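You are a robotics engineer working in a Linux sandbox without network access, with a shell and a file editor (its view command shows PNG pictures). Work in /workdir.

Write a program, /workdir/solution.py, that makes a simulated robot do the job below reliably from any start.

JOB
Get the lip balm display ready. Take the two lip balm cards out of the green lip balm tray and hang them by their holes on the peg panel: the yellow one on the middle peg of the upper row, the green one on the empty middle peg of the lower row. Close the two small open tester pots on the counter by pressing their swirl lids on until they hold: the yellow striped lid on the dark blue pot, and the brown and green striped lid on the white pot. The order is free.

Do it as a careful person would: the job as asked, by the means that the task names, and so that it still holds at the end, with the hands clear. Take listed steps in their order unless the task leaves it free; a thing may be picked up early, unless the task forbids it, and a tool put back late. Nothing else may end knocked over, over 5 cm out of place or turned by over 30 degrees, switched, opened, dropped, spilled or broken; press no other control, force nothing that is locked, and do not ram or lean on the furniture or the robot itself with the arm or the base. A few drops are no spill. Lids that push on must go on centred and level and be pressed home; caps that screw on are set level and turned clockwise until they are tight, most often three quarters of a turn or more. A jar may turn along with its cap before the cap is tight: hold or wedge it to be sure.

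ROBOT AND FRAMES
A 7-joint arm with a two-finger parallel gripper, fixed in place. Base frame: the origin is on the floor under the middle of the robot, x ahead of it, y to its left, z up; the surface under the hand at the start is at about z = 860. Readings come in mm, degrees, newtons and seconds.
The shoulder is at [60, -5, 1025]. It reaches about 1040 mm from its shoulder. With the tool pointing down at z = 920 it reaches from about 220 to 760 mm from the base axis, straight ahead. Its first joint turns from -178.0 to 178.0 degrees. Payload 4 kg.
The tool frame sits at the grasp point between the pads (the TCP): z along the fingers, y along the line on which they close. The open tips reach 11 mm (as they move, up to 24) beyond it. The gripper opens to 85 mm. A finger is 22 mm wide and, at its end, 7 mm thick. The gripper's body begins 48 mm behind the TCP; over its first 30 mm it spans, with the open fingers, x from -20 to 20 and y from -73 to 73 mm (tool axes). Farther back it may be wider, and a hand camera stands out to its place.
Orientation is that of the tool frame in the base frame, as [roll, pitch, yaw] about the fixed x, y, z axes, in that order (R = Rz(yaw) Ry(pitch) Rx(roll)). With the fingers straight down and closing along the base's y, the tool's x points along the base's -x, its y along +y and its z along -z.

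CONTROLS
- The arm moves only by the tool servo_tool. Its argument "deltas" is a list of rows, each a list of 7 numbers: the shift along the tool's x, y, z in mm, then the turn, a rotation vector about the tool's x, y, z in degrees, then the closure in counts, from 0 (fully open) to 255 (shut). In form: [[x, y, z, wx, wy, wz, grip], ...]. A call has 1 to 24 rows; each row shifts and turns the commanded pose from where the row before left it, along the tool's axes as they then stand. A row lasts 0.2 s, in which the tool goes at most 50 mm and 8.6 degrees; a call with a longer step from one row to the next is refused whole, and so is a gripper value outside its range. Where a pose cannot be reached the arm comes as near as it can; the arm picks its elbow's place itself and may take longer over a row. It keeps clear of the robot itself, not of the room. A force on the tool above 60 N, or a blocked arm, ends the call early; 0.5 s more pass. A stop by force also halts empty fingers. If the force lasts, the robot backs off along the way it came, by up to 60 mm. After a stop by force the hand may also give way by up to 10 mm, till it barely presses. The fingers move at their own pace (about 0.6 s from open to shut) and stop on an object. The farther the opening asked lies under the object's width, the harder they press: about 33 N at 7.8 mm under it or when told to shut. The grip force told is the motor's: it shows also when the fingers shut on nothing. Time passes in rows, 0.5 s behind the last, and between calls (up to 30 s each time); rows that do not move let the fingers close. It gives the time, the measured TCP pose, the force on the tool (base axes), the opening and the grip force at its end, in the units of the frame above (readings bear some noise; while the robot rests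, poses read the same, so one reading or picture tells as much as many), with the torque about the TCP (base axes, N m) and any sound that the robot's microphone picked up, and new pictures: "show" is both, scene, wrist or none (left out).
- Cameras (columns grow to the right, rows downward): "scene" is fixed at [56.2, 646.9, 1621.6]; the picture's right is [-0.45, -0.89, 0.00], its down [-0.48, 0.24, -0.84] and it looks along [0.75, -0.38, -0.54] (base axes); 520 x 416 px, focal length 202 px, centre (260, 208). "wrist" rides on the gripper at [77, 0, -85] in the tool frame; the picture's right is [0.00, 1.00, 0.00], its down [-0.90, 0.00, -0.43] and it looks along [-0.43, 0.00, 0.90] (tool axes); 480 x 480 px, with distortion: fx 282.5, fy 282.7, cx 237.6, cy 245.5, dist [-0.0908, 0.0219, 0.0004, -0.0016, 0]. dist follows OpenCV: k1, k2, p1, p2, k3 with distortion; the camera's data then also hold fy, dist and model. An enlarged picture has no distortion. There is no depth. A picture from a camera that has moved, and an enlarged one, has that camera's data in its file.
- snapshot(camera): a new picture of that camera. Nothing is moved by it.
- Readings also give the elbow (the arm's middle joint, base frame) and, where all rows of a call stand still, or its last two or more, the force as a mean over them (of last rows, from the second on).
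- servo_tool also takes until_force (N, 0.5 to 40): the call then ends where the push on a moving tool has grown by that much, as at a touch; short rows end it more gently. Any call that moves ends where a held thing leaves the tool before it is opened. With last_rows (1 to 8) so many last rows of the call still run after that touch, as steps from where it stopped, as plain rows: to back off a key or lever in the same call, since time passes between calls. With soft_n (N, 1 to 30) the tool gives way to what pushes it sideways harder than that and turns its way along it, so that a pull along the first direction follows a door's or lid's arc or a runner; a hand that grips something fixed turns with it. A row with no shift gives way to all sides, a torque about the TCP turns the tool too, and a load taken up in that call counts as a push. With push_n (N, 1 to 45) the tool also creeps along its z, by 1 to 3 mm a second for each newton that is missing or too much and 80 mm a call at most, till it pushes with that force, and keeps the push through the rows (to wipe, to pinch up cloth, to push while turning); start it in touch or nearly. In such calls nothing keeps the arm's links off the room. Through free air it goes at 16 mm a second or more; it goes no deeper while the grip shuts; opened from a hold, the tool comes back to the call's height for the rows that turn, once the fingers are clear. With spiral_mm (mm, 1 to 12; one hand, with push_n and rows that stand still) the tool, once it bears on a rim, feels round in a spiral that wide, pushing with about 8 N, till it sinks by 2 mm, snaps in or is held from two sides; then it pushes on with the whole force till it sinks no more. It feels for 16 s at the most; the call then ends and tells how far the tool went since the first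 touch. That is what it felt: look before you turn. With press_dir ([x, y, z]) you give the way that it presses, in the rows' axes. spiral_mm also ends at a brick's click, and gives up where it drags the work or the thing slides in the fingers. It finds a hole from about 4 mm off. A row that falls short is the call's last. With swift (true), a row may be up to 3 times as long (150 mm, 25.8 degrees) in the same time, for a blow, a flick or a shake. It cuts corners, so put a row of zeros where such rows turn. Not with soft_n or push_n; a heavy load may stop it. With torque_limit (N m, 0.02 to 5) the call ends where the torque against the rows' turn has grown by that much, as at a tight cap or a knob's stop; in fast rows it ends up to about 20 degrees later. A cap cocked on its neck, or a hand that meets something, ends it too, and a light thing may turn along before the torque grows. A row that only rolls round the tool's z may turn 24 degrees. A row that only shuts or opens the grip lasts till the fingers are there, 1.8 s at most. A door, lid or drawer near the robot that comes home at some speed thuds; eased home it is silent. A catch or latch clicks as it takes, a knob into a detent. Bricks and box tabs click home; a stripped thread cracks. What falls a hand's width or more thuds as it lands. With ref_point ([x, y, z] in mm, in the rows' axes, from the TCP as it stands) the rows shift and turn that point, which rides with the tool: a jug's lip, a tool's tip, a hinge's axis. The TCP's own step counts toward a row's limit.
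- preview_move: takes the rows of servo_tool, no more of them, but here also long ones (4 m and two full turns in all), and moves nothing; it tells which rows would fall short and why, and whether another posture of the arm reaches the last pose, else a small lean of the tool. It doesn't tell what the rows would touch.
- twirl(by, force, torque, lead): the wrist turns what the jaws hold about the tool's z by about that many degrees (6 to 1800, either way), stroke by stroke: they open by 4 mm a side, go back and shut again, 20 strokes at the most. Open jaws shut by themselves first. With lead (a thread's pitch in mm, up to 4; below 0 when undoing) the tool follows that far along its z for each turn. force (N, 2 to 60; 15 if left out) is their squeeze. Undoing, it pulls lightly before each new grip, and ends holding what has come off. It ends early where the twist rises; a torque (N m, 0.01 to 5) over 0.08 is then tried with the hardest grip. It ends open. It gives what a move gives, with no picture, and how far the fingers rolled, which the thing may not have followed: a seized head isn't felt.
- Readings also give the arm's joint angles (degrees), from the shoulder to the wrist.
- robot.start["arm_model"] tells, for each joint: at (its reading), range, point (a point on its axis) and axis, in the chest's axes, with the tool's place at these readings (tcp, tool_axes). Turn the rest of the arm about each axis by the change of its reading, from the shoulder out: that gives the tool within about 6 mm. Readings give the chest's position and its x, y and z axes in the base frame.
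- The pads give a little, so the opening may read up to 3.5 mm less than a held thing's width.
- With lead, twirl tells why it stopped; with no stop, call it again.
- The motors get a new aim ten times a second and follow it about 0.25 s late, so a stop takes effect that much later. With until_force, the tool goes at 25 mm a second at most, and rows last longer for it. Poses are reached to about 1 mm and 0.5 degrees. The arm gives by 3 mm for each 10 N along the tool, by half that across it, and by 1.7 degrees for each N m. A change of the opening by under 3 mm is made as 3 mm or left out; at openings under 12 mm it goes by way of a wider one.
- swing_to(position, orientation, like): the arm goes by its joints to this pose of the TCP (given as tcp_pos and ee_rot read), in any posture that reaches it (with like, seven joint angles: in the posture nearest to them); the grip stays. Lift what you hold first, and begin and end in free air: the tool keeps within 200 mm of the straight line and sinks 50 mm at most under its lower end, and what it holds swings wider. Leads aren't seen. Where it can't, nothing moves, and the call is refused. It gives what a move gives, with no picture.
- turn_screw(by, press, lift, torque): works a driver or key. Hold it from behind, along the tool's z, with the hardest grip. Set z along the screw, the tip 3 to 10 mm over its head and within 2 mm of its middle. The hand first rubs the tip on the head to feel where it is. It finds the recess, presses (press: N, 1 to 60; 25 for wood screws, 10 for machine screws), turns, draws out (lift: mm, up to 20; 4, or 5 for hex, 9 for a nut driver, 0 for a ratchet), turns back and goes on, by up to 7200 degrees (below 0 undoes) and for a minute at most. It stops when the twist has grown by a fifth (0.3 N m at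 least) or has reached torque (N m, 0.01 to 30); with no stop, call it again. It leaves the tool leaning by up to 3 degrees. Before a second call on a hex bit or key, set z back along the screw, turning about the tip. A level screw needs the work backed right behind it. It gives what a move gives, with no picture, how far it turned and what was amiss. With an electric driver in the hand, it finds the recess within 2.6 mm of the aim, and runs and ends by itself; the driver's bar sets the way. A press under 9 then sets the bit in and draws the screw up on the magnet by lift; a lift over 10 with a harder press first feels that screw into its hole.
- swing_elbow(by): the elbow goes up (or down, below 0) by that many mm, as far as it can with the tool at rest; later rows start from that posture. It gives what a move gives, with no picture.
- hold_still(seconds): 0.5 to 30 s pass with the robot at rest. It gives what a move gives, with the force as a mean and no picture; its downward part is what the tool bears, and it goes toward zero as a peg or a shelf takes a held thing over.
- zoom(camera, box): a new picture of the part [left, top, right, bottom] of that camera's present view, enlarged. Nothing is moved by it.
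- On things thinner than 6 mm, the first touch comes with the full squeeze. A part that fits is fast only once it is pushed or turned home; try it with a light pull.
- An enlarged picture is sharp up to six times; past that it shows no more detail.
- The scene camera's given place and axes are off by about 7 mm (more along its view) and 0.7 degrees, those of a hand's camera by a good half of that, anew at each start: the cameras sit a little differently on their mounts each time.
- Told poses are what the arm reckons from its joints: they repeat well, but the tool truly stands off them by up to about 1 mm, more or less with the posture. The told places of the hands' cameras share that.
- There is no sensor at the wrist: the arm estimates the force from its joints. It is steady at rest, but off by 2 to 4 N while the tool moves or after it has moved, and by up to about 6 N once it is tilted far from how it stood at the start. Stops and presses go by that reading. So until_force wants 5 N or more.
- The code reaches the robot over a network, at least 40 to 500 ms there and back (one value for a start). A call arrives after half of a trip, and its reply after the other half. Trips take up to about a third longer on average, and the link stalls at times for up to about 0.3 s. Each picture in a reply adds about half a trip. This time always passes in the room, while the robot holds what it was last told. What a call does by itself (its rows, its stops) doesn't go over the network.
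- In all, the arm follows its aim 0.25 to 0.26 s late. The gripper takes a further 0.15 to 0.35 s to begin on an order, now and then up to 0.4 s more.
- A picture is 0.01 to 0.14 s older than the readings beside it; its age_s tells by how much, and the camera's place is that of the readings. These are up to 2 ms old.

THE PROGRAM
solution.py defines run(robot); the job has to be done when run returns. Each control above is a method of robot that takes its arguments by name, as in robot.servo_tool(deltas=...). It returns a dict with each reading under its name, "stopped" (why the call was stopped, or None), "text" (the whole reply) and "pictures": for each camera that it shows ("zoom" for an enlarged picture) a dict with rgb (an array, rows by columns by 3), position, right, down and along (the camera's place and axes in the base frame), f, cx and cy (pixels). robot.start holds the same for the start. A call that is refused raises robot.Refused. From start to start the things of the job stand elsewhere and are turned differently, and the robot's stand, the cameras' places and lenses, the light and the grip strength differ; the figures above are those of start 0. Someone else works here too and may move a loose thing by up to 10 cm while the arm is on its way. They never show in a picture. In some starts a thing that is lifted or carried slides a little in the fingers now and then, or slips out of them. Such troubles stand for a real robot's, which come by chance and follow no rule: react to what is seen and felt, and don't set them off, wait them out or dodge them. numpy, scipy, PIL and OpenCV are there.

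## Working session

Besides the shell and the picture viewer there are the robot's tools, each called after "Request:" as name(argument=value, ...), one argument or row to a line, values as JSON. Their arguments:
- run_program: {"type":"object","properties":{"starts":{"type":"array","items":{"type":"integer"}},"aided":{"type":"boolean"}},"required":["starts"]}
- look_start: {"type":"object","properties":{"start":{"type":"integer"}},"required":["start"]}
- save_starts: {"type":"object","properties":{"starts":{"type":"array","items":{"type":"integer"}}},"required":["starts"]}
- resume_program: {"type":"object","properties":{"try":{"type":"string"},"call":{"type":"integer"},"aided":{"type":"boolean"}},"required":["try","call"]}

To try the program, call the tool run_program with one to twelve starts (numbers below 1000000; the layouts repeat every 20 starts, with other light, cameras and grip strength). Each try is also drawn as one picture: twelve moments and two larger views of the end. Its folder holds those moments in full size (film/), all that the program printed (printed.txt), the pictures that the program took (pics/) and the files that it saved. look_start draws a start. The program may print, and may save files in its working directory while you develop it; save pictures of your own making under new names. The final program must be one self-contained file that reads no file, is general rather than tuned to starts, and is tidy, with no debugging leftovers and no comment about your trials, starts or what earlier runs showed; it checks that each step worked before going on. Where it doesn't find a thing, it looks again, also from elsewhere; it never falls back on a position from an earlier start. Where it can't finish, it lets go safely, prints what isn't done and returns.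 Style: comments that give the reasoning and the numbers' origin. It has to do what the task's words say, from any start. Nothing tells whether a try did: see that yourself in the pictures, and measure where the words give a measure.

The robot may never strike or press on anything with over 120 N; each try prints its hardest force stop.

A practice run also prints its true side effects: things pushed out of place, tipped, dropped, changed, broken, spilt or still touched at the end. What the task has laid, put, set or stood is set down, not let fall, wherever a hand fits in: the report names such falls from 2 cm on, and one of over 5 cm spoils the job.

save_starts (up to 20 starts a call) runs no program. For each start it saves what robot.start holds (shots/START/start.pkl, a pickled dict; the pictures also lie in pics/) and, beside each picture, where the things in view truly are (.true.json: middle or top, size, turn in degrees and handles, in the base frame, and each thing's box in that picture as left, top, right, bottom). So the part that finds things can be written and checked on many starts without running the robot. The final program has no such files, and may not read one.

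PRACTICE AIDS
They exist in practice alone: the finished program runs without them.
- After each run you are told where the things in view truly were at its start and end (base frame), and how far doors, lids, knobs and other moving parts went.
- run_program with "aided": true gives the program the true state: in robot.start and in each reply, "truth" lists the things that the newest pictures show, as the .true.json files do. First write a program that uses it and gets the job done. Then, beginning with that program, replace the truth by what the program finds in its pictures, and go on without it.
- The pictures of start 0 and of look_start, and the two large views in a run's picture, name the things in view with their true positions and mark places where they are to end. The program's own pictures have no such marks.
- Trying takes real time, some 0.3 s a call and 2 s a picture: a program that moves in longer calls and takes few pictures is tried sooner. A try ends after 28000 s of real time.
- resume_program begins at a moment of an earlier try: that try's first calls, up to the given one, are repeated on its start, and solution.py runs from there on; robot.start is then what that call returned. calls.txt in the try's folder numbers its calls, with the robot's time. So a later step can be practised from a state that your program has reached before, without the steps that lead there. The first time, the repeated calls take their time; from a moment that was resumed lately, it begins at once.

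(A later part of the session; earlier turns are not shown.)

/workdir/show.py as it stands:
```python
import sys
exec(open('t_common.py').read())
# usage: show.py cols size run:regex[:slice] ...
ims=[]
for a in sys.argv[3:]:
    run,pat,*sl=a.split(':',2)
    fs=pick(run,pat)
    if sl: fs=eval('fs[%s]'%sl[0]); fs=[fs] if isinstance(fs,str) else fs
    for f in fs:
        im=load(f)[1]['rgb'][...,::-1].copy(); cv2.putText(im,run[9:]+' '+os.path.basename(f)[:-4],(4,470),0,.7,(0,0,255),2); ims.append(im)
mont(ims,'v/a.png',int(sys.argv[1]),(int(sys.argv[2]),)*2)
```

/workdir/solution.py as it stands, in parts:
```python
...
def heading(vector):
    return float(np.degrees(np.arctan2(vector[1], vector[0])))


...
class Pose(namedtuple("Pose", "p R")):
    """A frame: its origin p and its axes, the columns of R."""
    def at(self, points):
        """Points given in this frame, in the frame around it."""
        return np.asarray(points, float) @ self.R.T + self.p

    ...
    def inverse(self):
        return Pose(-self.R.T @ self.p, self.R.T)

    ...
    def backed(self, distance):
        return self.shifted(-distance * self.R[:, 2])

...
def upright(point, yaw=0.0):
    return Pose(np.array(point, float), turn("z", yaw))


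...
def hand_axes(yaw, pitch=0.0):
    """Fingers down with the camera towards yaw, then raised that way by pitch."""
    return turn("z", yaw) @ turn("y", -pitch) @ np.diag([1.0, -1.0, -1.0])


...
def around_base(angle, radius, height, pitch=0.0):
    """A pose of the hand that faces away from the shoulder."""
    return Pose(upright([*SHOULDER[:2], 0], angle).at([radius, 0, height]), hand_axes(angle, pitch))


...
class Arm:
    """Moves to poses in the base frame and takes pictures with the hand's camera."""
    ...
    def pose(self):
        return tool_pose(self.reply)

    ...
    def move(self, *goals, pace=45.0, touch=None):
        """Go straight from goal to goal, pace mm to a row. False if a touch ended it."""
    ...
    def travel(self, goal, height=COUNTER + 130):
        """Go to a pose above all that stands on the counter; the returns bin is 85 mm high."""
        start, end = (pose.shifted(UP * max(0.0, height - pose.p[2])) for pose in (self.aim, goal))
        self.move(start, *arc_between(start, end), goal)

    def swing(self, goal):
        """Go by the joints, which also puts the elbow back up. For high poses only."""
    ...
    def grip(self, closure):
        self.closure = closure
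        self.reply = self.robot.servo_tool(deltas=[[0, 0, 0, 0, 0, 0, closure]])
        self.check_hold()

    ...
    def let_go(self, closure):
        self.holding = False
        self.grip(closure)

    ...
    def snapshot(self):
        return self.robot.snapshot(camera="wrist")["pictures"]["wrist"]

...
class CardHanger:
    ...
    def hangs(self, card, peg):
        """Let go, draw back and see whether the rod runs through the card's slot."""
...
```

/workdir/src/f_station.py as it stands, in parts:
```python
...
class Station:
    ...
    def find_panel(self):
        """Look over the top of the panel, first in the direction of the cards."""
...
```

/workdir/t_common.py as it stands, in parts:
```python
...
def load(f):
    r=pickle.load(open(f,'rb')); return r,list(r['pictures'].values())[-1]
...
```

Request:
run_program(
  starts=[3,6,8,24],
  aided=true,
)

```text
start 3: the program ran to its end; ended at 476 s after 289 calls; force stops 0; side effects: none; picture: runs/029_start3/film.png
truly, at the start (base frame, mm): lemon lip balm middle [648.0, 337.0, 880.0], turned -89.0 degrees; upper middle peg top [918.0, 160.0, 1360.0], turned -90.0 degrees; mint lip balm middle [648.0, 235.0, 880.0], turned -89.0 degrees; lower middle peg top [895.0, 160.0, 1180.0], turned -90.0 degrees; lemon lip balm tester middle [304.0, 339.0, 866.0], turned -153.0 degrees; mint lip balm tester middle [333.0, 162.0, 866.0], turned 135.0 degrees; price checker switch middle [506.0, -112.0, 899.0], turned to 12.0 degrees (shut -12.0, open 12.0); void key middle [506.0, -190.0, 898.0], slid to -0.0 (shut 0.0, open 3.0); clear key middle [506.0, -250.0, 898.0], slid to -0.0 (shut 0.0, open 3.0); mint swirl lid middle [360.0, 0.0, 873.0], turned -90.0 degrees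; lip balm tray middle [648.0, 230.0, 890.0], turned -90.0 degrees; label printer lid middle [698.0, -450.0, 950.0], turned to -0.0 degrees (shut 0.0, open 110.0)
truly, at the end (base frame, mm): lemon lip balm middle [829.0, 178.0, 906.0], turned -85.0 degrees; upper middle peg top [918.0, 160.0, 1360.0], turned -90.0 degrees; mint lip balm middle [882.0, 160.0, 1127.0], turned -88.0 degrees; lower middle peg top [895.0, 160.0, 1180.0], turned -90.0 degrees; lemon lip balm tester middle [304.0, 338.0, 866.0], turned -153.0 degrees; mint lip balm tester middle [334.0, 162.0, 866.0], turned 136.0 degrees; price checker switch middle [506.0, -112.0, 899.0], turned to 12.0 degrees (shut -12.0, open 12.0); void key middle [506.0, -190.0, 898.0], slid to -0.0 (shut 0.0, open 3.0); mint swirl lid middle [334.0, 162.0, 883.0], turned -77.0 degrees; clear key middle [506.0, -250.0, 898.0], slid to -0.0 (shut 0.0, open 3.0); lip balm tray middle [647.0, 230.0, 890.0], turned -90.0 degrees
truly, parts that move: price checker switch turns from -12 (shut) to 12 (open) degrees: 12 at the start, 12 to 12 on the way, 12 at the end; void key slides from 0 (shut) to 3 (open) mm: -0 at the start, -0 to -0 on the way, -0 at the end; clear key slides from 0 (shut) to 3 (open) mm: -0 at the start, -0 to -0 on the way, -0 at the end; label printer lid turns from 0 (shut) to 110 (open) degrees: -0 at the start, -0 to -0 on the way, -0 at the end
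yellow card: it lies where the hand has no room
yellow card: it lies where the hand has no room
yellow card: it lies where the hand has no room
yellow card: it lies where the hand has no room
Not done: hang the yellow card (it lies where the hand has no room).
Done: hang the green card.
Done: close the dark blue pot.
Done: close the white pot.
 calls 289 t 475.6

start 6: the program ran to its end; ended at 339 s after 205 calls; force stops 0; side effects: none; picture: runs/029_start6/film.png
truly, at the start (base frame, mm): lemon lip balm middle [504.0, 337.0, 880.0], turned -89.0 degrees; upper middle peg top [918.0, 160.0, 1360.0], turned -90.0 degrees; mint lip balm middle [504.0, 235.0, 880.0], turned -89.0 degrees; lower middle peg top [895.0, 160.0, 1180.0], turned -90.0 degrees; lemon lip balm tester middle [239.0, 363.0, 866.0], turned 146.0 degrees; mint lip balm tester middle [395.0, 139.0, 866.0], turned 71.0 degrees; mint swirl lid middle [360.0, 0.0, 873.0], turned -90.0 degrees; price checker switch middle [506.0, -112.0, 899.0], turned to 12.0 degrees (shut -12.0, open 12.0); void key middle [506.0, -190.0, 898.0], slid to -0.0 (shut 0.0, open 3.0); clear key middle [506.0, -250.0, 898.0], slid to -0.0 (shut 0.0, open 3.0); lip balm tray middle [504.0, 230.0, 890.0], turned -90.0 degrees
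truly, at the end (base frame, mm): lemon lip balm middle [653.0, 318.0, 877.0], turned -90.0 degrees; upper middle peg top [918.0, 160.0, 1360.0], turned -90.0 degrees; mint lip balm middle [881.0, 160.0, 1127.0], turned -90.0 degrees; lower middle peg top [895.0, 160.0, 1180.0], turned -90.0 degrees; mint lip balm tester middle [396.0, 139.0, 866.0], turned 71.0 degrees; price checker switch middle [506.0, -112.0, 899.0], turned to 12.0 degrees (shut -12.0, open 12.0); mint swirl lid middle [396.0, 139.0, 883.0], turned -67.0 degrees; void key middle [506.0, -190.0, 898.0], slid to -0.0 (shut 0.0, open 3.0); clear key middle [506.0, -250.0, 898.0], slid to -0.0 (shut 0.0, open 3.0); lip balm tray middle [494.0, 233.0, 890.0], turned -89.0 degrees; returns bin middle [735.0, 57.0, 902.0], turned -89.0 degrees
truly, parts that move: price checker switch turns from -12 (shut) to 12 (open) degrees: 12 at the start, 12 to 12 on the way, 12 at the end; void key slides from 0 (shut) to 3 (open) mm: -0 at the start, -0 to -0 on the way, -0 at the end; clear key slides from 0 (shut) to 3 (open) mm: -0 at the start, -0 to -0 on the way, -0 at the end; print key slides from 0 (shut) to 3 (open) mm: -0 at the start, -0 to -0 on the way, -0 at the end; second stock chest drawer slides from 0 (shut) to 615 (open) mm: 0 at the start, 0 to 0 on the way, 0 at the end; third stock chest drawer slides from 0 (shut) to 615 (open) mm: 0 at the start, 0 to 0 on the way, 0 at the end
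yellow card: it was not where it had been seen
yellow card: it was not where it had been seen
yellow card: it was not where it had been seen
Not done: hang the yellow card (it was not where it had been seen).
Done: hang the green card.
Done: close the dark blue pot.
brown and green lid: the pot was not where it had been seen
Done: close the white pot.
 calls 205 t 339.1

start 8: the program ran to its end; ended at 245 s after 154 calls; force stops 0; side effects: none; picture: runs/029_start8/film.png
truly, at the start (base frame, mm): lemon lip balm middle [641.0, -52.0, 880.0], turned -134.0 degrees; upper middle peg top [762.0, -465.0, 1360.0], turned -135.0 degrees; mint lip balm middle [569.0, -124.0, 880.0], turned -134.0 degrees; lower middle peg top [746.0, -449.0, 1180.0], turned -135.0 degrees; lemon lip balm tester middle [485.0, -31.0, 866.0], turned 176.0 degrees; mint lip balm tester middle [404.0, -120.0, 866.0], turned 96.0 degrees; lemon swirl lid middle [523.0, 85.0, 873.0], turned -135.0 degrees; mint swirl lid middle [255.0, -184.0, 873.0], turned -135.0 degrees; lip balm tray middle [566.0, -127.0, 890.0], turned -135.0 degrees
truly, at the end (base frame, mm): lemon lip balm middle [739.0, -441.0, 1307.0], turned -135.0 degrees; upper middle peg top [762.0, -465.0, 1360.0], turned -135.0 degrees; mint lip balm middle [739.0, -442.0, 1127.0], turned -134.0 degrees; lower middle peg top [746.0, -449.0, 1180.0], turned -135.0 degrees; mint lip balm tester middle [407.0, -120.0, 866.0], turned 96.0 degrees; lemon swirl lid middle [484.0, -30.0, 883.0], turned -164.0 degrees; mint swirl lid middle [407.0, -120.0, 883.0], turned -128.0 degrees; lip balm tray middle [566.0, -127.0, 890.0], turned -135.0 degrees
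truly, parts that move: void key slides from 0 (shut) to 3 (open) mm: -0 at the start, -0 to -0 on the way, -0 at the end; price checker switch turns from -12 (shut) to 12 (open) degrees: 12 at the start, 12 to 12 on the way, 12 at the end; clear key slides from 0 (shut) to 3 (open) mm: -0 at the start, -0 to -0 on the way, -0 at the end; top stock chest drawer slides from 0 (shut) to 615 (open) mm: 0 at the start, 0 to 0 on the way, 0 at the end; second stock chest drawer slides from 0 (shut) to 615 (open) mm: 0 at the start, 0 to 0 on the way, 0 at the end; third stock chest drawer slides from 0 (shut) to 615 (open) mm: 0 at the start, 0 to 0 on the way, 0 at the end; left counter cupboard door turns from 0 (shut) to 108 (open) degrees: 0 at the start, 0 to 0 on the way, 0 at the end
Done: hang the yellow card.
green card: it slipped out of the fingers
Done: hang the green card.
Done: close the dark blue pot.
Done: close the white pot.
 calls 154 t 245.4

start 24: the program ran to its end; ended at 249 s after 138 calls; force stops 0; side effects: none; picture: runs/029_start24/film.png
truly, at the start (base frame, mm): lemon lip balm middle [563.0, 287.0, 880.0], turned -89.0 degrees; upper middle peg top [868.0, 110.0, 1360.0], turned -90.0 degrees; mint lip balm middle [563.0, 185.0, 880.0], turned -89.0 degrees; lower middle peg top [845.0, 110.0, 1180.0], turned -90.0 degrees; lemon lip balm tester middle [401.0, 203.0, 866.0], turned 87.0 degrees; mint lip balm tester middle [350.0, 135.0, 866.0], turned 81.0 degrees; price checker switch middle [456.0, -162.0, 899.0], turned to 12.0 degrees (shut -12.0, open 12.0); void key middle [456.0, -240.0, 898.0], slid to -0.0 (shut 0.0, open 3.0); clear key middle [456.0, -300.0, 898.0], slid to -0.0 (shut 0.0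, open 3.0); mint swirl lid middle [310.0, -50.0, 873.0], turned -90.0 degrees; lip balm tray middle [563.0, 180.0, 890.0], turned -90.0 degrees; returns bin middle [793.0, 10.0, 902.0], turned -90.0 degrees; mint lip balm middle [864.0, -110.0, 1307.0], turned -90.0 degrees
truly, at the end (base frame, mm): lemon lip balm middle [834.0, 110.0, 1307.0], turned -90.0 degrees; upper middle peg top [868.0, 110.0, 1360.0], turned -90.0 degrees; mint lip balm middle [882.0, 113.0, 1126.0], turned -92.0 degrees; lower middle peg top [845.0, 110.0, 1180.0], turned -90.0 degrees; lemon lip balm tester middle [407.0, 195.0, 866.0], turned 91.0 degrees; mint lip balm tester middle [352.0, 135.0, 866.0], turned 81.0 degrees; price checker switch middle [456.0, -162.0, 899.0], turned to 12.0 degrees (shut -12.0, open 12.0); mint swirl lid middle [352.0, 135.0, 883.0], turned -53.0 degrees; lemon swirl lid middle [407.0, 195.0, 883.0], turned -108.0 degrees; void key middle [456.0, -240.0, 898.0], slid to -0.0 (shut 0.0, open 3.0); lip balm tray middle [563.0, 180.0, 890.0], turned -90.0 degrees; clear key middle [456.0, -300.0, 898.0], slid to -0.0 (shut 0.0, open 3.0); mint lip balm middle [864.0, -110.0, 1307.0], turned -90.0 degrees
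truly, parts that move: price checker switch turns from -12 (shut) to 12 (open) degrees: 12 at the start, 12 to 12 on the way, 12 at the end; void key slides from 0 (shut) to 3 (open) mm: -0 at the start, -0 to -0 on the way, -0 at the end; clear key slides from 0 (shut) to 3 (open) mm: -0 at the start, -0 to -0 on the way, -0 at the end
Done: hang the yellow card.
Done: hang the green card.
Done: close the dark blue pot.
Done: close the white pot.
 calls 138 t 248.4
```

```bash
cd /workdir && cat > lg.sh <<'EOF'
#!/bin/bash
# lg.sh run [from] [to] : compact log
sed -n "${2:-1},${3:-\$}p" /workdir/runs/$1/log.txt | sed -E 's/ q\[[^]]*\]//; s/ servo//; s/\.[0-9]([],])/\1/g' | grep -v "snapshot$\|zoom$" | cut -c1-${W:-130}
EOF
chmod +x lg.sh; ./lg.sh 029_start3 24 75; echo; ./lg.sh 029_start6 24 125
```

```text
 room 6.932928233108839
  20 pick t46.7 p[623, 321, 1009] r[-179, -28, 29] F[0, -0, 1] w62.4 g0.0   
  21 pick t49.1 p[611, 336, 940] r[179, -0, 0] F[0, -1, 1] w62.4 g0.0   
 card [647.4 336.9 862] [ 1.  0. -0.] [0. 0. 1.] 1.0
  23 pick t52.2 p[611, 336, 889] r[179, 0, 0] F[1, -1, 1] w61.9 g0.0   
 card [647.1 337.2 862] [ 1.  0. -0.] [0. 0. 1.] 1.0
  25 pick t53.5 p[611, 337, 886] r[179, 0, 0] F[0, -1, 2] w61.9 g0.0   
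  26 pick t55.5 p[611, 337, 886] r[179, 0, 1] F[0, -2, 4] w46.1 g19.0   
  27 pick t56.8 p[612, 337, 964] r[179, 0, 1] F[0, -2, 1] w46.1 g19.0   
  28 hang t61.1 p[739, 158, 1340] r[-180, -54, 1] F[-0, 0, 0] w41.3 g25.2   
  29 thread t62.0 p[750, 159, 1333] r[-179, -55, 1] F[-1, 0, 1] w42.0 g0.0 stopped in row 1: the held thing left the tool; the com
  30 hangs t63.4 p[750, 158, 1333] r[180, -54, 1] F[-1, 0, 2] w64.8 g0.1   
  31 hangs t65.3 p[768, 158, 1323] r[-179, -65, 1] F[-2, 1, 1] w64.8 g0.1   
 card [ 976.   159.2 1308] [-0.2  0.   1. ] [-1.   0.  -0] 0.9
 hangs 118.70116968982484 -3.481989989107518 -9.805749407652911
  33 hangs t66.9 p[753, 158, 1332] r[-179, -65, 1] F[-0, 0, 1] w64.8 g0.0   
 card [ 975.9  159.  1309] [-0.2  0.   1. ] [-1.  -0.  -0] 0.92
 hangs 118.35782961991049 -3.637562001985742 -9.425716759405987
  35 hangs t68.6 p[737, 157, 1342] r[-179, -65, 1] F[-1, -0, 1] w64.8 g0.0   
 card [ 975.9  158.6 1309] [-0.2  0.   1. ] [-1.  -0.  -0] 0.94
 hangs 117.62736758216067 -3.972332835478767 -9.263246395493297
  37 hangs t70.1 p[723, 157, 1352] r[-179, -64, 1] F[0, 1, 0] w64.8 g0.0   
yellow card: it does not hang on its peg
  38 withdraw t71.4 p[723, 157, 1352] r[-179, -64, 1] F[0, 0, 0] w82.1 g0.1   
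  39 withdraw t72.8 p[669, 156, 1377] r[-179, -64, 1] F[-0, 0, 0] w82.1 g0.1   
  40 survey t74.2 p[669, 156, 1378] r[-179, -65, 1] F[-0, 0, 0] w84.7 g0.1   
  41 look_at t77.0 p[713, 156, 1090] r[-179, -26, 13] F[0, -0, -0] w84.7 g0.0   
  43 look_at t79.8 p[686, 380, 1089] r[179, -26, 31] F[0, -2, 2] w84.7 g0.2   
  45 look_at t83.2 p[292, 334, 1090] r[179, -25, 55] F[1, -1, 1] w84.7 g0.1   
  47 look_at t86.3 p[350, 39, 1091] r[-179, -24, 7] F[-0, 0, 2] w84.7 g0.1   
 walls [645.9 227.6 860. ] 0.4213450358416552 0.490272373540856
 walls [877.8  66.2 860. ] -0.43886356043884606 0.5241935483870968
  49 look_at t91.8 p[780, 7, 1005] r[179, -41, 0] F[-0, 1, 1] w84.7 g0.1   
 card [821.8  28.8 883] [-0.  -1.  -0] [-0.2 -0.1  1. ] 0.54
  51 look_at t94.8 p[714, 87, 966] r[179, -34, 7] F[0, -0, 2] w84.7 g0.1   
 card [818.8  20.5 852] [-0. -1. -0.] [ 0.4 -0.   0] 0.26
  53 look_at t97.9 p[766, 171, 1006] r[179, -40, 13] F[-0, 0, 1] w84.7 g0.1   
 card [867.6 158.8 868] [-0.4  0.7 -0] [-0.   0.6  0] 0.31
  55 look_at t100.5 p[729, 194, 974] r[179, -20, 16] F[0, 0, 0] w84.7 g0.1   

 room 6.869654431719994
  20 pick t45.0 p[485, 325, 1010] r[-179, -28, 37] F[-1, 0, -0] w61.9 g0.1   
  21 pick t48.2 p[469, 340, 943] r[178, -0, 1] F[-1, -0, -0] w62.4 g0.1   
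 card [505.4 337.9 864] [1. 0. 0.] [-0.  0.  1.] 1.0
  23 pick t51.0 p[469, 337, 891] r[179, -0, 1] F[0, -1, 1] w61.9 g0.0   
 card [505.1 337.6 864] [1. 0. 0.] [-0.  0.  1.] 1.0
  25 pick t52.1 p[470, 337, 888] r[179, -0, 1] F[0, -1, 1] w61.9 g0.1   
  26 pick t53.3 p[470, 337, 888] r[-179, -0, 1] F[-2, -0, -0] w46.4 g10.0   
  27 pick t54.7 p[469, 337, 964] r[-179, -0, 1] F[-0, -1, -1] w43.3 g3.5   
  28 hang t56.4 p[566, 297, 1095] r[-177, -18, 0] F[-1, -1, 0] w40.7 g0.1 stopped in row 6: the held thing left the tool; the comm
yellow card: it slipped out of the fingers
  29 withdraw t57.7 p[566, 297, 1094] r[-177, -18, 0] F[-1, -0, -0] w58.8 g0.0   
  30 withdraw t58.9 p[546, 294, 1151] r[-177, -18, 0] F[-0, -0, -1] w58.8 g0.0   
  31 survey t60.7 p[546, 294, 1151] r[-177, -18, 0] F[-1, -0, -0] w85.3 g0.1   
  32 look_at t63.0 p[710, 172, 1091] r[180, -26, 15] F[-1, -0, -1] w85.3 g0.1   
  34 look_at t65.6 p[690, 397, 1091] r[179, -26, 32] F[-1, -0, 0] w85.3 g0.0   
  36 look_at t68.8 p[295, 359, 1091] r[180, -25, 56] F[-2, -0, -0] w85.3 g0.1   
  38 look_at t71.8 p[341, 62, 1091] r[179, -24, 12] F[-1, 1, -1] w85.3 g0.0   
 walls [640.5 164.3 860. ] 0.741945462747131 0.2391304347826087
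 walls [827.9  68.2 860. ] -0.41902003958108913 0.37254901960784315
  40 look_at t76.6 p[631, 308, 1009] r[-179, -28, 28] F[-1, -0, -1] w85.3 g0.1   
 card [654.9 319.3 860] [ 1. -0.  0.] [-0. -0.  1.] 1.0
 room -10.044500634848418
 grasp (-90, -45, 0) 1.010554198517866
  42 pick t78.9 p[631, 308, 1009] r[-179, -28, 28] F[-1, -0, -1] w68.5 g0.1   
  43 pick t83.8 p[629, 264, 923] r[-179, 45, -89] F[-1, 0, 1] w68.5 g0.1   
 card [653.8 318.4 860] [ 1. -0.  0.] [-0.  0.  1.] 0.98
  45 pick t85.3 p[629, 270, 920] r[-179, 44, -89] F[-1, 1, 2] w68.5 g0.1 stopped in row 2: the force on the tool changed by as muc
yellow card: it was not where it had been seen
  46 withdraw t86.5 p[630, 268, 920] r[-179, 44, -89] F[-0, 1, 3] w85.3 g0.0   
  47 withdraw t87.8 p[629, 226, 962] r[-179, 45, -89] F[-1, 1, 0] w85.3 g0.1   
  48 look_at t93.9 p[631, 308, 1010] r[-179, -27, 28] F[-1, 0, -0] w85.3 g0.1   
 card [654.8 319.5 860] [ 1. -0.  0.] [-0. -0.  1.] 1.0
 room -10.014507269318642
 grasp (90, 45, 0) 0.736896216948935
  50 pick t96.0 p[631, 308, 1010] r[-179, -27, 28] F[-1, 1, -0] w68.5 g0.1   
  51 pick t98.8 p[630, 264, 924] r[179, -45, 90] F[0, -0, 2] w68.5 g0.0   
 card [653.3 318.8 860] [ 1. -0.  0.] [-0.  0.  1.] 1.0
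  53 pick t101.2 p[629, 283, 909] r[179, -45, 89] F[0, 3, 5] w68.5 g0.1 stopped in row 3: the force on the tool changed by as much
yellow card: it was not where it had been seen
  54 withdraw t102.4 p[629, 282, 907] r[179, -45, 89] F[1, 1, 2] w85.3 g0.0   
  55 withdraw t104.4 p[629, 239, 948] r[179, -45, 90] F[-1, 1, 3] w85.3 g0.0   
  56 look_at t108.5 p[631, 307, 1009] r[-180, -27, 28] F[-2, 0, 0] w85.3 g0.0   
 card [655.  319.2 860] [ 1. -0.  0.] [-0. -0.  1.] 1.0
 room -10.207260734615943
 grasp (-90, -45, 0) 1.0355534430259468
  58 pick t110.8 p[631, 307, 1009] r[-180, -27, 28] F[-2, 0, -0] w68.5 g0.0   
  59 pick t116.4 p[630, 265, 924] r[-179, 45, -89] F[-0, 0, 2] w68.5 g0.1   
 card [654.1 318.7 860] [ 1. -0.  0.] [-0.  0.  1.] 0.97
  61 pick t117.9 p[630, 269, 921] r[-179, 45, -89] F[-0, 0, 2] w68.5 g0.1 stopped in row 2: the force on the tool changed by as mu
yellow card: it was not where it had been seen
  62 withdraw t119.2 p[630, 269, 920] r[-179, 44, -89] F[-0, 1, 3] w85.3 g0.1   
  63 withdraw t120.5 p[630, 226, 963] r[-179, 45, -89] F[-0, 2, 0] w85.3 g0.1   
  64 look_at t126.6 p[631, 308, 1010] r[-179, -28, 28] F[-0, -0, -1] w85.3 g0.0   
 card [654.7 319.4 860] [ 1. -0.  0.] [-0.  0.  1.] 1.0
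 room -9.964872936978963
 grasp (-90, -45, 0) 0.644441521356157
  66 pick t128.8 p[631, 308, 1010] r[-179, -28, 28] F[-0, -0, -0] w68.5 g0.0   
  67 pick t133.7 p[630, 265, 924] r[-179, 45, -89] F[-0, 0, 1] w68.5 g0.1   
 card [654.  318.2 860] [ 1. -0.  0.] [-0.  0.  1.] 0.98
  69 pick t135.4 p[630, 273, 918] r[-179, 44, -89] F[-0, 1, 3] w68.5 g0.1 stopped in row 2: the force on the tool changed by as mu
yellow card: it was not where it had been seen
  70 withdraw t136.8 p[630, 273, 918] r[-179, 44, -89] F[0, 1, 3] w85.3 g0.0   
  71 withdraw t138.0 p[629, 230, 959] r[-179, 45, -89] F[-0, 0, 2] w85.3 g0.0   
  72 look_at t144.9 p[630, 307, 1007] r[-179, -27, 28] F[-1, 1, -0] w85.3 g0.1   
 card [655.2 319.9 862] [ 1. -0.  0.] [-0. -0.  1.] 1.0
 room -9.252216648869645
 grasp (90, 45, 0) -0.5163451801887504
  74 pick t147.2 p[631, 308, 1009] r[-179, -28, 28] F[-0, 1, -0] w68.5 g0.1   
  75 pick t150.0 p[630, 265, 925] r[179, -45, 90] F[-1, 1, 3] w68.5 g0.0   
 card [653.4 318.3 860] [ 1. -0.  0.] [-0.  0.  1.] 1.0
  77 pick t152.4 p[631, 285, 908] r[179, -45, 89] F[-1, 2, 5] w68.9 g1.0 stopped in row 3: the force on the tool changed by as muc
yellow card: it was not where it had been seen
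  78 withdraw t153.7 p[631, 283, 906] r[179, -45, 90] F[-1, 1, 1] w85.3 g0.0   
  79 withdraw t154.9 p[630, 241, 949] r[179, -45, 90] F[-1, 0, 1] w85.3 g0.0   
Not done: hang the yellow card (it was not where it had been seen).
  80 find_peg t158.4 p[777, 125, 1137] r[-179, -55, 0] F[-3, -0, -1] w85.3 g0.2   
  82 find_peg t160.2 p[777, 159, 1136] r[-179, -54, 0] F[-3, -1, -1] w85.3 g0.1   
  84 find_peg t161.4 p[777, 194, 1137] r[-179, -54, 0] F[-3, -1, -2] w85.3 g0.0   
 peg [ 847.7  159.8 1190] 0.8076923076923076
  86 look_at t167.4 p[483, 225, 1009] r[-179, -28, 27] F[-1, 0, 0] w85.3 g0.1   
 card [496.5 239.9 864. ] [ 1.  0. -0.] [0. 0. 1.] 1.0
```

```bash
cd /workdir && python show.py 4 400 029_start3:look_at:1:9 029_start6:look_at:1:5 && ./lg.sh 029_start3 76 100
```

```text
 card [842.9 162.1 883] [-0.7 -0.1 -0] [-0.5  0.8  0] 0.26
  57 look_at t103.5 p[729, 107, 1019] r[-179, -13, 9] F[-0, -1, 2] w84.7 g0.0   
 card [838.9 -19.6 866] [-1.  -0.  -0] [-0.1  0.1  1. ] 0.42
  59 look_at t106.5 p[732, 45, 967] r[-179, -34, 3] F[0, -0, 2] w84.7 g0.0   
 card [840.   -6.9 882] [-1.   0.1  0. ] [0.1 0.9 0] 0.33
  61 survey t108.5 p[732, 45, 967] r[-179, -34, 3] F[0, -0, 2] w84.7 g0.0   
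  62 look_at t110.4 p[714, 17, 1088] r[179, -31, 1] F[-1, -1, 1] w84.7 g0.1   
  64 look_at t113.1 p[734, 238, 1087] r[179, -31, 19] F[0, -0, 0] w84.7 g0.1   
  66 look_at t116.6 p[396, 229, 1090] r[180, -25, 34] F[0, -0, 2] w84.7 g0.0   
  68 look_at t120.1 p[334, -103, 1091] r[-179, -24, -20] F[1, 1, 2] w84.7 g0.0   
 walls [645.6 228.9 860. ] 0.380150109633727 0.5859030837004405
 walls [877.2  60.4 860. ] -0.5534388701057924 0.6206896551724138
  70 look_at t125.6 p[767, 47, 1006] r[-179, -41, 3] F[-0, -0, 1] w84.7 g0.1   
 card [840.4  -6.4 858. ] [-1.   0.  -0] [-0.1 -0.1  1. ] 0.36
  72 look_at t128.1 p[734, 62, 968] r[180, -34, 5] F[-0, 0, 0] w84.7 g0.0   
 card [839.5  -6.1 884] [-1.   0.1 -0. ] [0.  0.9 0] 0.37
  74 look_at t131.1 p[777, 158, 1007] r[-180, -48, 12] F[-1, -0, 0] w84.7 g0.0   
```

View /workdir/v/a.png

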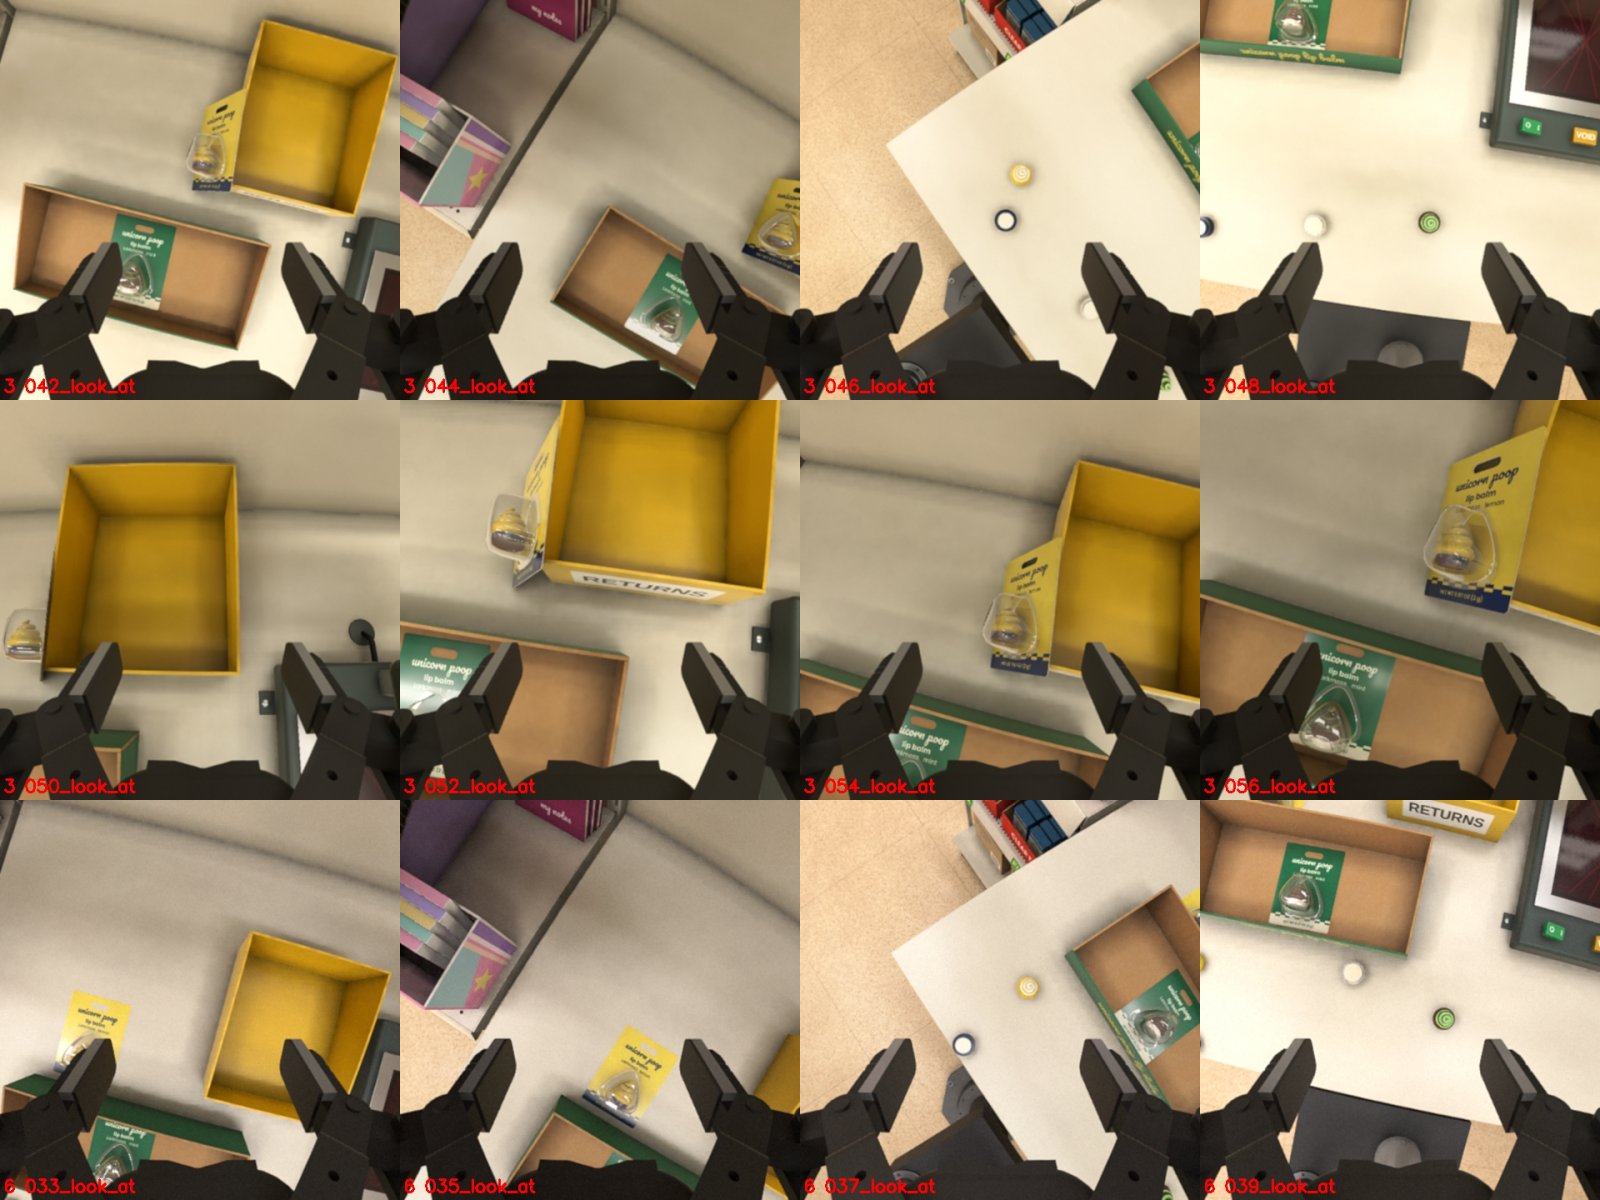

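```bash
cd /workdir && for r in runs/027_* runs/028_* runs/029_*; do echo -n "${r#runs/}: "; grep -E "^  [0-9]+ (pick|thread|tighten|hang) " $r/log.txt | sed -E 's/.* t([0-9.]+) p\[[^,]*, [^,]*, ([0-9]+)[^]]*\].* w([0-9.]+) g([0-9.]+).*/\1 \2 \3 \4/' | awk '$3>30 && $3<50 {if($3>38){ if($1-t>12) printf " | "; printf "%d:%s/%.0f ",$2,$3,$4; t=$1}}'; echo; done; grep -h "left the tool" runs/02[6-9]_*/log.txt | cut -c1-140
```

```text
027_start100:  | 887:45.9/12 1323:45.9/13 1307:45.9/12 1291:45.9/12  | 886:46.5/14 1140:46.5/14 1131:46.5/14 1116:46.5/15 
027_start101:  | 887:45.6/20 1323:44.9/18 1312:44.9/18 1297:44.9/18  | 887:45.2/21 1142:45.2/16 1132:45.2/16 1116:45.2/16 
027_start102:  | 887:46.4/12 1326:46.4/12 1309:46.4/12 1291:46.4/12  | 887:46.8/12 1142:46.8/12 1131:46.8/13 1117:46.8/12 
027_start103:  | 886:46.3/11 1323:46.3/12 1310:46.3/11 1291:46.3/11  | 886:46.0/10 1137:46.0/10 1128:46.0/10 1113:46.0/10 
027_start104:  | 886:46.0/16 1319:46.0/16 1307:45.6/16 1293:45.6/16  | 886:45.6/18 1138:45.6/17 1129:45.6/17 1114:45.6/16 
027_start105:  | 886:45.6/14 1325:45.6/14 1312:45.6/14 1294:45.6/14  | 886:46.1/16 1140:46.1/16 1130:46.1/16 1116:46.1/16 
027_start106:  | 888:46.5/11 1325:43.7/5 1322:43.1/12 1311:43.1/12 1295:43.1/11  | 888:46.5/13 1143:45.0/10 1133:45.0/10 1117:45.0/10 
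027_start107:  | 887:46.1/19 1323:45.4/17 1308:45.4/17 1292:45.4/17  | 887:46.4/18 1139:46.4/18 1129:46.4/18 1114:46.4/18 
028_start24:  | 887:46.2/16 1319:45.5/14 1309:45.5/14 1293:45.5/13  | 888:46.2/16 1140:45.1/12 1133:45.1/13 1117:45.1/12 
028_start27:  | 886:44.8/20 1321:44.5/16 1309:44.5/16 1290:44.5/17  | 886:45.1/21 1138:43.1/8 1137:42.3/21 1130:42.3/21 1113:42.3/20 
028_start3:  | 887:46.1/21 1322:46.1/22 1310:46.1/22 1292:46.1/22  | 886:46.1/18 1140:45.1/14 1127:45.1/14 1112:41.3/0 
028_start32:  | 886:46.3/15 1325:46.3/15 1310:46.3/15 1292:46.3/15  | 886:46.3/16 1141:46.3/15 1128:46.3/15 1113:46.3/15 
028_start6:  | 888:46.4/10 1281:41.6/0  | 886:46.8/11 1144:46.4/10 1134:46.4/10 1118:45.6/9 
028_start8:  | 887:46.4/12 1061:41.6/0  | 898:46.0/12 1320:45.6/11 1310:44.5/9 1291:44.5/10  | 887:46.4/15 1070:41.6/0 
029_start24:  | 887:46.2/17 965:46.2/17 1340:46.2/16 1320:46.2/17 1310:46.2/16 1293:46.2/17  | 887:46.2/17 965:46.2/16 1160:46.2/17 1141:46.2/16 1128:41.1/0 
029_start3:  | 886:46.1/19 964:46.1/19 1340:41.3/25 1333:42.0/0  | 886:46.1/18 964:46.1/18 1160:45.1/16 1140:45.1/16 1132:45.1/15 1116:45.1/15 
029_start6:  | 888:46.4/10 964:43.3/4 1095:40.7/0  | 887:46.8/10 944:46.8/10 1163:46.8/9 1142:46.8/10 1132:46.8/10 1118:46.8/9 
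029_start8:  | 888:46.0/13 965:45.2/11 1341:45.2/11 1320:45.2/11 1311:45.2/11 1295:45.2/11  | 887:46.4/12 965:39.6/0  | 886:46.0/13 964:43.6/5 1160:43.6/5 1139:43.6/5 1140:43.2/12 1127:43.2/12 1113:43.2/12 
  54 thread servo t85.4 p[826.1, 159.9, 1112.1] r[-176.3, -70.7, -2.5] F[-2.7, 0.0, 1.0] w41.3 g0.0 q[45, 39, 46, 89, 27, -10, -54] stopped 
  27 thread servo t44.0 p[695.4, 188.7, 1281.9] r[-179.9, -45.8, 0.1] F[-2.8, 0.2, -3.0] w41.6 g0.2 q[28, 21, 6, 55, 16, 62, -25] stopped in
  27 thread servo t45.0 p[621.0, -106.7, 1061.0] r[-180.0, -13.5, -44.2] F[-0.3, 2.5, 0.4] w41.6 g0.0 q[-9, 29, -5, 68, 11, 74, -41] stopped
  71 thread servo t109.4 p[594.3, -227.1, 1070.5] r[-179.9, -28.9, -44.7] F[-0.9, -0.9, -0.2] w41.6 g0.1 q[14, 23, 45, 86, -8, 50, -16] stop
  56 thread servo t107.1 p[737.8, 111.0, 1128.9] r[-179.6, -54.3, -1.1] F[-3.6, 3.1, -0.2] w41.1 g0.1 q[23, 20, 11, 90, 27, 18, -36] stopped
  29 thread servo t62.0 p[750.3, 159.0, 1333.2] r[-179.9, -55.0, 1.3] F[-1.0, 0.4, 1.8] w42.0 g0.0 q[22, 23, 5, 49, 14, 56, -19] stopped in 
  28 hang servo t56.4 p[566.4, 297.1, 1095.0] r[-177.3, -18.7, 0.4] F[-1.7, -1.2, 0.3] w40.7 g0.1 q[37, 25, 4, 68, 6, 70, -34] stopped in ro
  52 pick servo t89.8 p[544.5, -100.0, 965.1] r[-179.8, 0.5, -44.0] F[-3.4, -0.4, 0.6] w39.6 g0.1 q[-15, 29, -4, 83, 2, 68, -34] stopped in 
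```

```bash
cd /workdir && for r in 027_start106 027_start101 028_start27 028_start8 028_start6 028_start24 029_start8 029_start3; do echo $r; grep -B1 "^ slot" runs/$r/log.txt | grep -v "^--" | paste - - | sed -E 's/card \[[^]]*\]//' | sed -n '1p;3p;5p' | cut -c1-150; done; python show.py 3 480 029_start8:slot_seen:2:3 027_start106:slot_seen:0:1 028_start27:slot_seen:2:3; python - <<'EOF'
import cv2
a=cv2.imread('/workdir/v/a.png'); b=cv2.imread('/workdir/start0/pics/000_scene.png'); print(b.shape)
import pickle,glob
f=sorted(glob.glob('/workdir/runs/029_start3/*find_panel.pkl'))[-1]; r=pickle.load(open(f,'rb')); im=r['pictures']['wrist']['rgb'][...,::-1]
f=sorted(glob.glob('/workdir/runs/029_start3/*hangs.pkl'))[2]; r=pickle.load(open(f,'rb')); im2=r['pictures']['wrist']['rgb'][...,::-1]
import numpy as np
cv2.imwrite('/workdir/v/a.png',np.vstack([a,np.hstack([im,im2,cv2.resize(b,(480,480))])]))
EOF
```

```text
027_start106
  [0.5 0.  0.9] [-0.9  0.   0.5] 0.97	 slot [ 6.4  2.8 13.6] [41.2 -1.1 29.2]
  [0.5 0.  0.8] [-0.8 -0.   0.5] 0.88	 slot [ 2.7  2.3 10. ] [36.4 -1.1 29.6]
027_start101
  [ 0.6 -0.   0.8] [-0.8  0.   0.6] 0.73	 slot [1.4 0.4 9.1] [35.3 -1.2 30.3]
  [ 0.6 -0.   0.8] [-0.8  0.   0.6] 0.84	 slot [ 1.2 -0.7  9.3] [35.1 -1.1 29.7]
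028_start27
  [ 0.6 -0.   0.8] [-0.8  0.   0.6] 0.74	 slot [0.5 0.6 0.9] [33.5 -0.2 36.7]
  [0.5 0.  0.8] [-0.8 -0.   0.5] 0.84	 slot [ 5.  -0.5  3.6] [41.1  0.4 34.8]
028_start8
  [ 0.4 -0.4  0.8] [-0.6  0.6  0.6] 0.97	 slot [ 1.   1.3 11.5] [36.4 -0.4 27.1]
028_start6
  [ 0.5 -0.   0.9] [-0.9 -0.   0.5] 0.89	 slot [ 0.4 -2.9 18.5] [34.   0.8 27.2]
028_start24
  [0.5 0.  0.8] [-0.8  0.   0.5] 0.95	 slot [ 2.1  1.9 11.8] [36.8 -0.6 27.1]
  [0.5 0.  0.8] [-0.8  0.   0.5] 0.87	 slot [0.2 3.2 9.6] [34.3 -0.6 30.6]
029_start8
  [ 0.4 -0.4  0.8] [-0.6  0.6  0.5] 0.98	 slot [ 2.   2.  11.5] [36.9 -0.4 28.1]
  [ 0.4 -0.4  0.9] [-0.6  0.6  0.5] 0.93	 slot [ 6.5 -1.6 14.7] [42.   0.4 27.3]
029_start3
  [0.5 0.  0.8] [-0.8 -0.   0.5] 0.84	 slot [1.6 0.3 8. ] [34.6  0.2 31.6]
(416, 520, 3)
```

View /workdir/v/a.png

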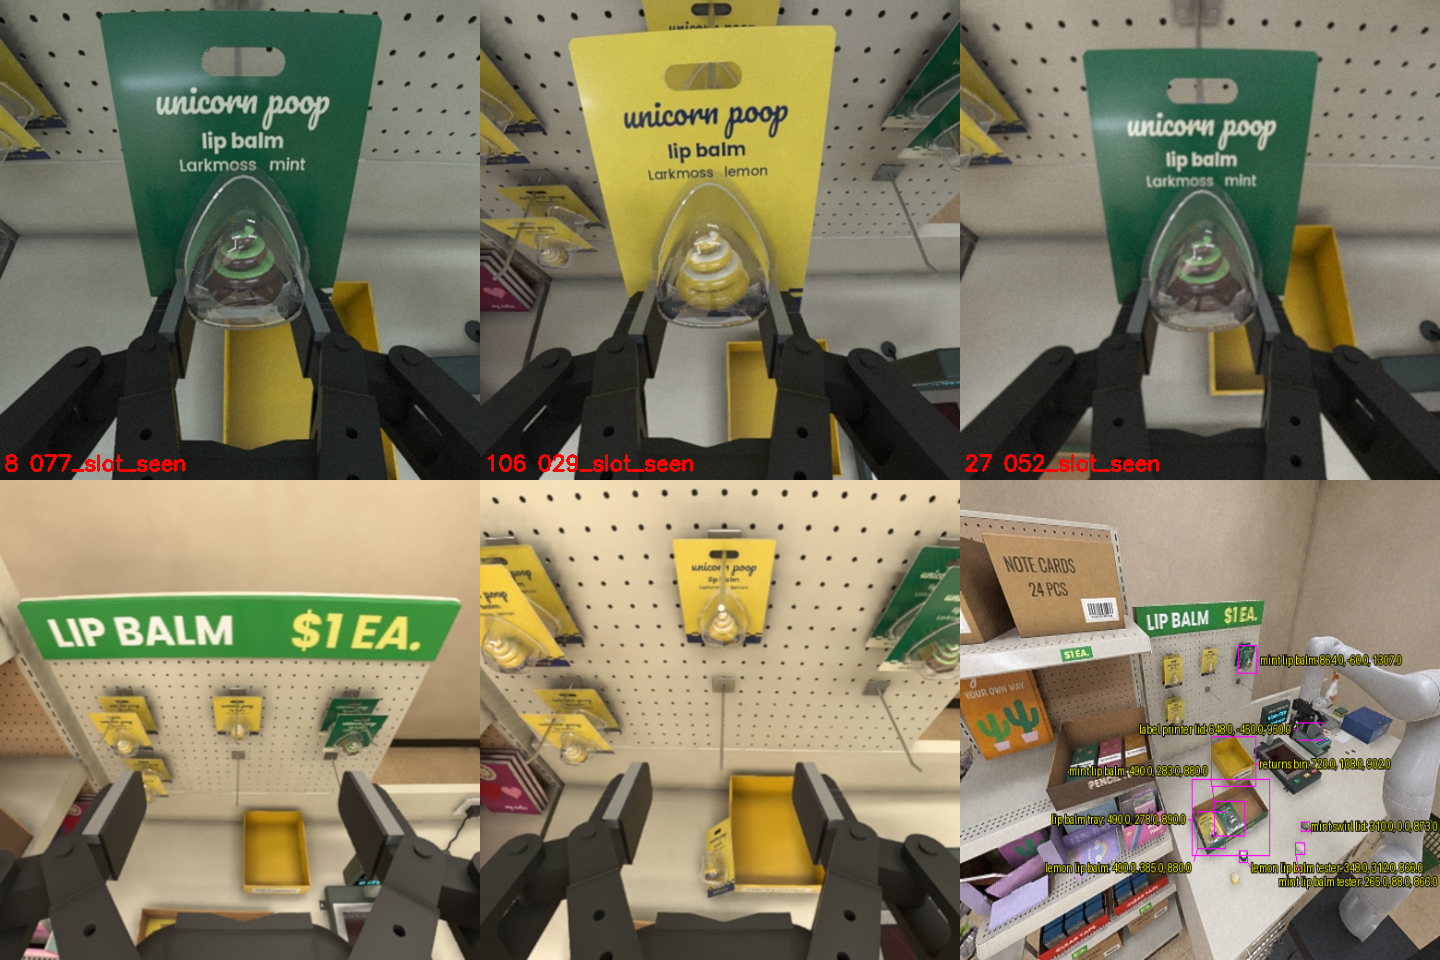

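```bash
cd /workdir && cat > x6.py <<'EOF'
def _run(robot):
    arm=Arm(robot); arm.let_go(0)
    def truth():
        arm.snapshot(); t=SPY.T['mint lip balm']; return upright([*t['centre'][:2],864],t['yaw']+90)
    arm.swing(around_base(20,385,1220,22)); pose=truth()
    out=[]
    for spin,x in [(0,-45),(0,-41),(0,-37),(0,-33),(0,-29),(0,-25),(0,-21),(0,-17),(0,-13),(0,-9),(0,-5),(90,-20),(60,-24),(30,-26),(45,-24)]:
        g=Pose(np.array([x,0,2.]),hand_axes(spin)).backed(21.5)
        arm.let_go(50 if spin==0 else 20)
        arm.travel((pose*g).backed(40),900); arm.move(pose*g,pace=15)
        ws=[]
        for c in range(104 if spin==0 else 68,170,9):
            arm.grip(c); ws.append((c,arm.reply['grip_width'],arm.reply['gripper_force']))
            if arm.reply['gripper_force']>7: break
        p2=truth()
        print('X',spin,x,ws[-3:],pose.inverse().at(p2.p)[:2],round(heading((pose.inverse()*p2).R[:,0])))
        arm.let_go(30); arm.move(arm.aim.backed(40)); pose=truth()
EOF
cat src/[a-i]_*.py dev_tail.py x6.py > solution.py
```

```text
(no output)
```

Request:
run_program(
  starts=[100],
  aided=true,
)

```text
start 100: the program ran to its end; ended at 222 s after 182 calls; force stops 0; side effects: none; picture: runs/030_start100/film.png
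truly, at the start (base frame, mm): lemon lip balm middle [490.0, 385.0, 880.0], turned -89.0 degrees; upper middle peg top [868.0, 160.0, 1360.0], turned -90.0 degrees; mint lip balm middle [490.0, 283.0, 880.0], turned -89.0 degrees; lower middle peg top [845.0, 160.0, 1180.0], turned -90.0 degrees; lemon lip balm tester middle [348.0, 312.0, 866.0], turned -24.0 degrees; mint lip balm tester middle [265.0, 88.0, 866.0], turned -31.0 degrees; price checker switch middle [456.0, -112.0, 899.0], turned to 12.0 degrees (shut -12.0, open 12.0); void key middle [456.0, -190.0, 898.0], slid to -0.0 (shut 0.0, open 3.0); clear key middle [456.0, -250.0, 898.0], slid to -0.0 (shut 0.0, open 3.0); mint swirl lid middle [310.0, 0.0, 873.0], turned -90.0 degrees; returns bin middle [720.0, 108.0, 902.0], turned -90.0 degrees; mint lip balm middle [864.0, -60.0, 1307.0], turned -90.0 degrees; label printer lid middle [648.0, -450.0, 950.0], turned to -0.0 degrees (shut 0.0, open 110.0); lip balm tray middle [490.0, 278.0, 890.0], turned -90.0 degrees
truly, at the end (base frame, mm): lemon lip balm middle [483.0, 410.0, 880.0], turned -92.0 degrees; upper middle peg top [868.0, 160.0, 1360.0], turned -90.0 degrees; mint lip balm middle [472.0, 317.0, 880.0], turned -92.0 degrees; lower middle peg top [845.0, 160.0, 1180.0], turned -90.0 degrees; lemon lip balm tester middle [348.0, 312.0, 866.0], turned -24.0 degrees; mint lip balm tester middle [265.0, 88.0, 866.0], turned -31.0 degrees; lip balm tray middle [478.0, 298.0, 890.0], turned -92.0 degrees; lemon swirl lid middle [310.0, 380.0, 873.0], turned -90.0 degrees; top stock chest drawer middle [494.0, 290.0, 744.0], slid to 0.0 (shut 0.0, open 615.0); second stock chest drawer middle [494.0, 290.0, 608.0], slid to 0.0 (shut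 0.0, open 615.0); memo pad middle [610.0, 625.0, 926.0], turned -90.0 degrees; memo pad middle [623.0, 621.0, 926.0], turned -90.0 degrees; returns bin middle [720.0, 108.0, 902.0], turned -90.0 degrees; mint swirl lid middle [310.0, 0.0, 873.0], turned -90.0 degrees; memo pad middle [636.0, 625.0, 926.0], turned -90.0 degrees; memo pad middle [649.0, 621.0, 926.0], turned -90.0 degrees
truly, parts that move: price checker switch turns from -12 (shut) to 12 (open) degrees: 12 at the start, 12 to 12 on the way, 12 at the end; void key slides from 0 (shut) to 3 (open) mm: -0 at the start, -0 to -0 on the way, -0 at the end; clear key slides from 0 (shut) to 3 (open) mm: -0 at the start, -0 to -0 on the way, -0 at the end; label printer lid turns from 0 (shut) to 110 (open) degrees: -0 at the start, -0 to -0 on the way, -0 at the end; top stock chest drawer slides from 0 (shut) to 615 (open) mm: 0 at the start, 0 to 0 on the way, 0 at the end; second stock chest drawer slides from 0 (shut) to 615 (open) mm: 0 at the start, 0 to 0 on the way, 0 at the end
 (131, 42.8, 4.5), (140, 41.5, 9.1)] [-1.  0.] 0
X 0 -5 [(122, 45.0, 0.1), (131, 41.5, 0.0), (140, 31.9, 7.6)] [-7.   0.1] 0
X 90 -20 [(68, 67.9, 12.6)] [4.  1.9] -1
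X 60 -24 [(149, 40.9, 0.1), (158, 35.6, 1.3), (167, 34.1, 0.1)] [11. 25.] 1
X 30 -26 [(104, 50.8, 0.0), (113, 47.7, 0.2), (122, 44.3, 21.2)] [ 1.1 -2. ] 0
X 45 -24 [(113, 47.7, 0.0), (122, 46.8, 6.8), (131, 46.5, 14.0)] [ 1.1 -2. ] 0
 calls 182 t 221.6
```

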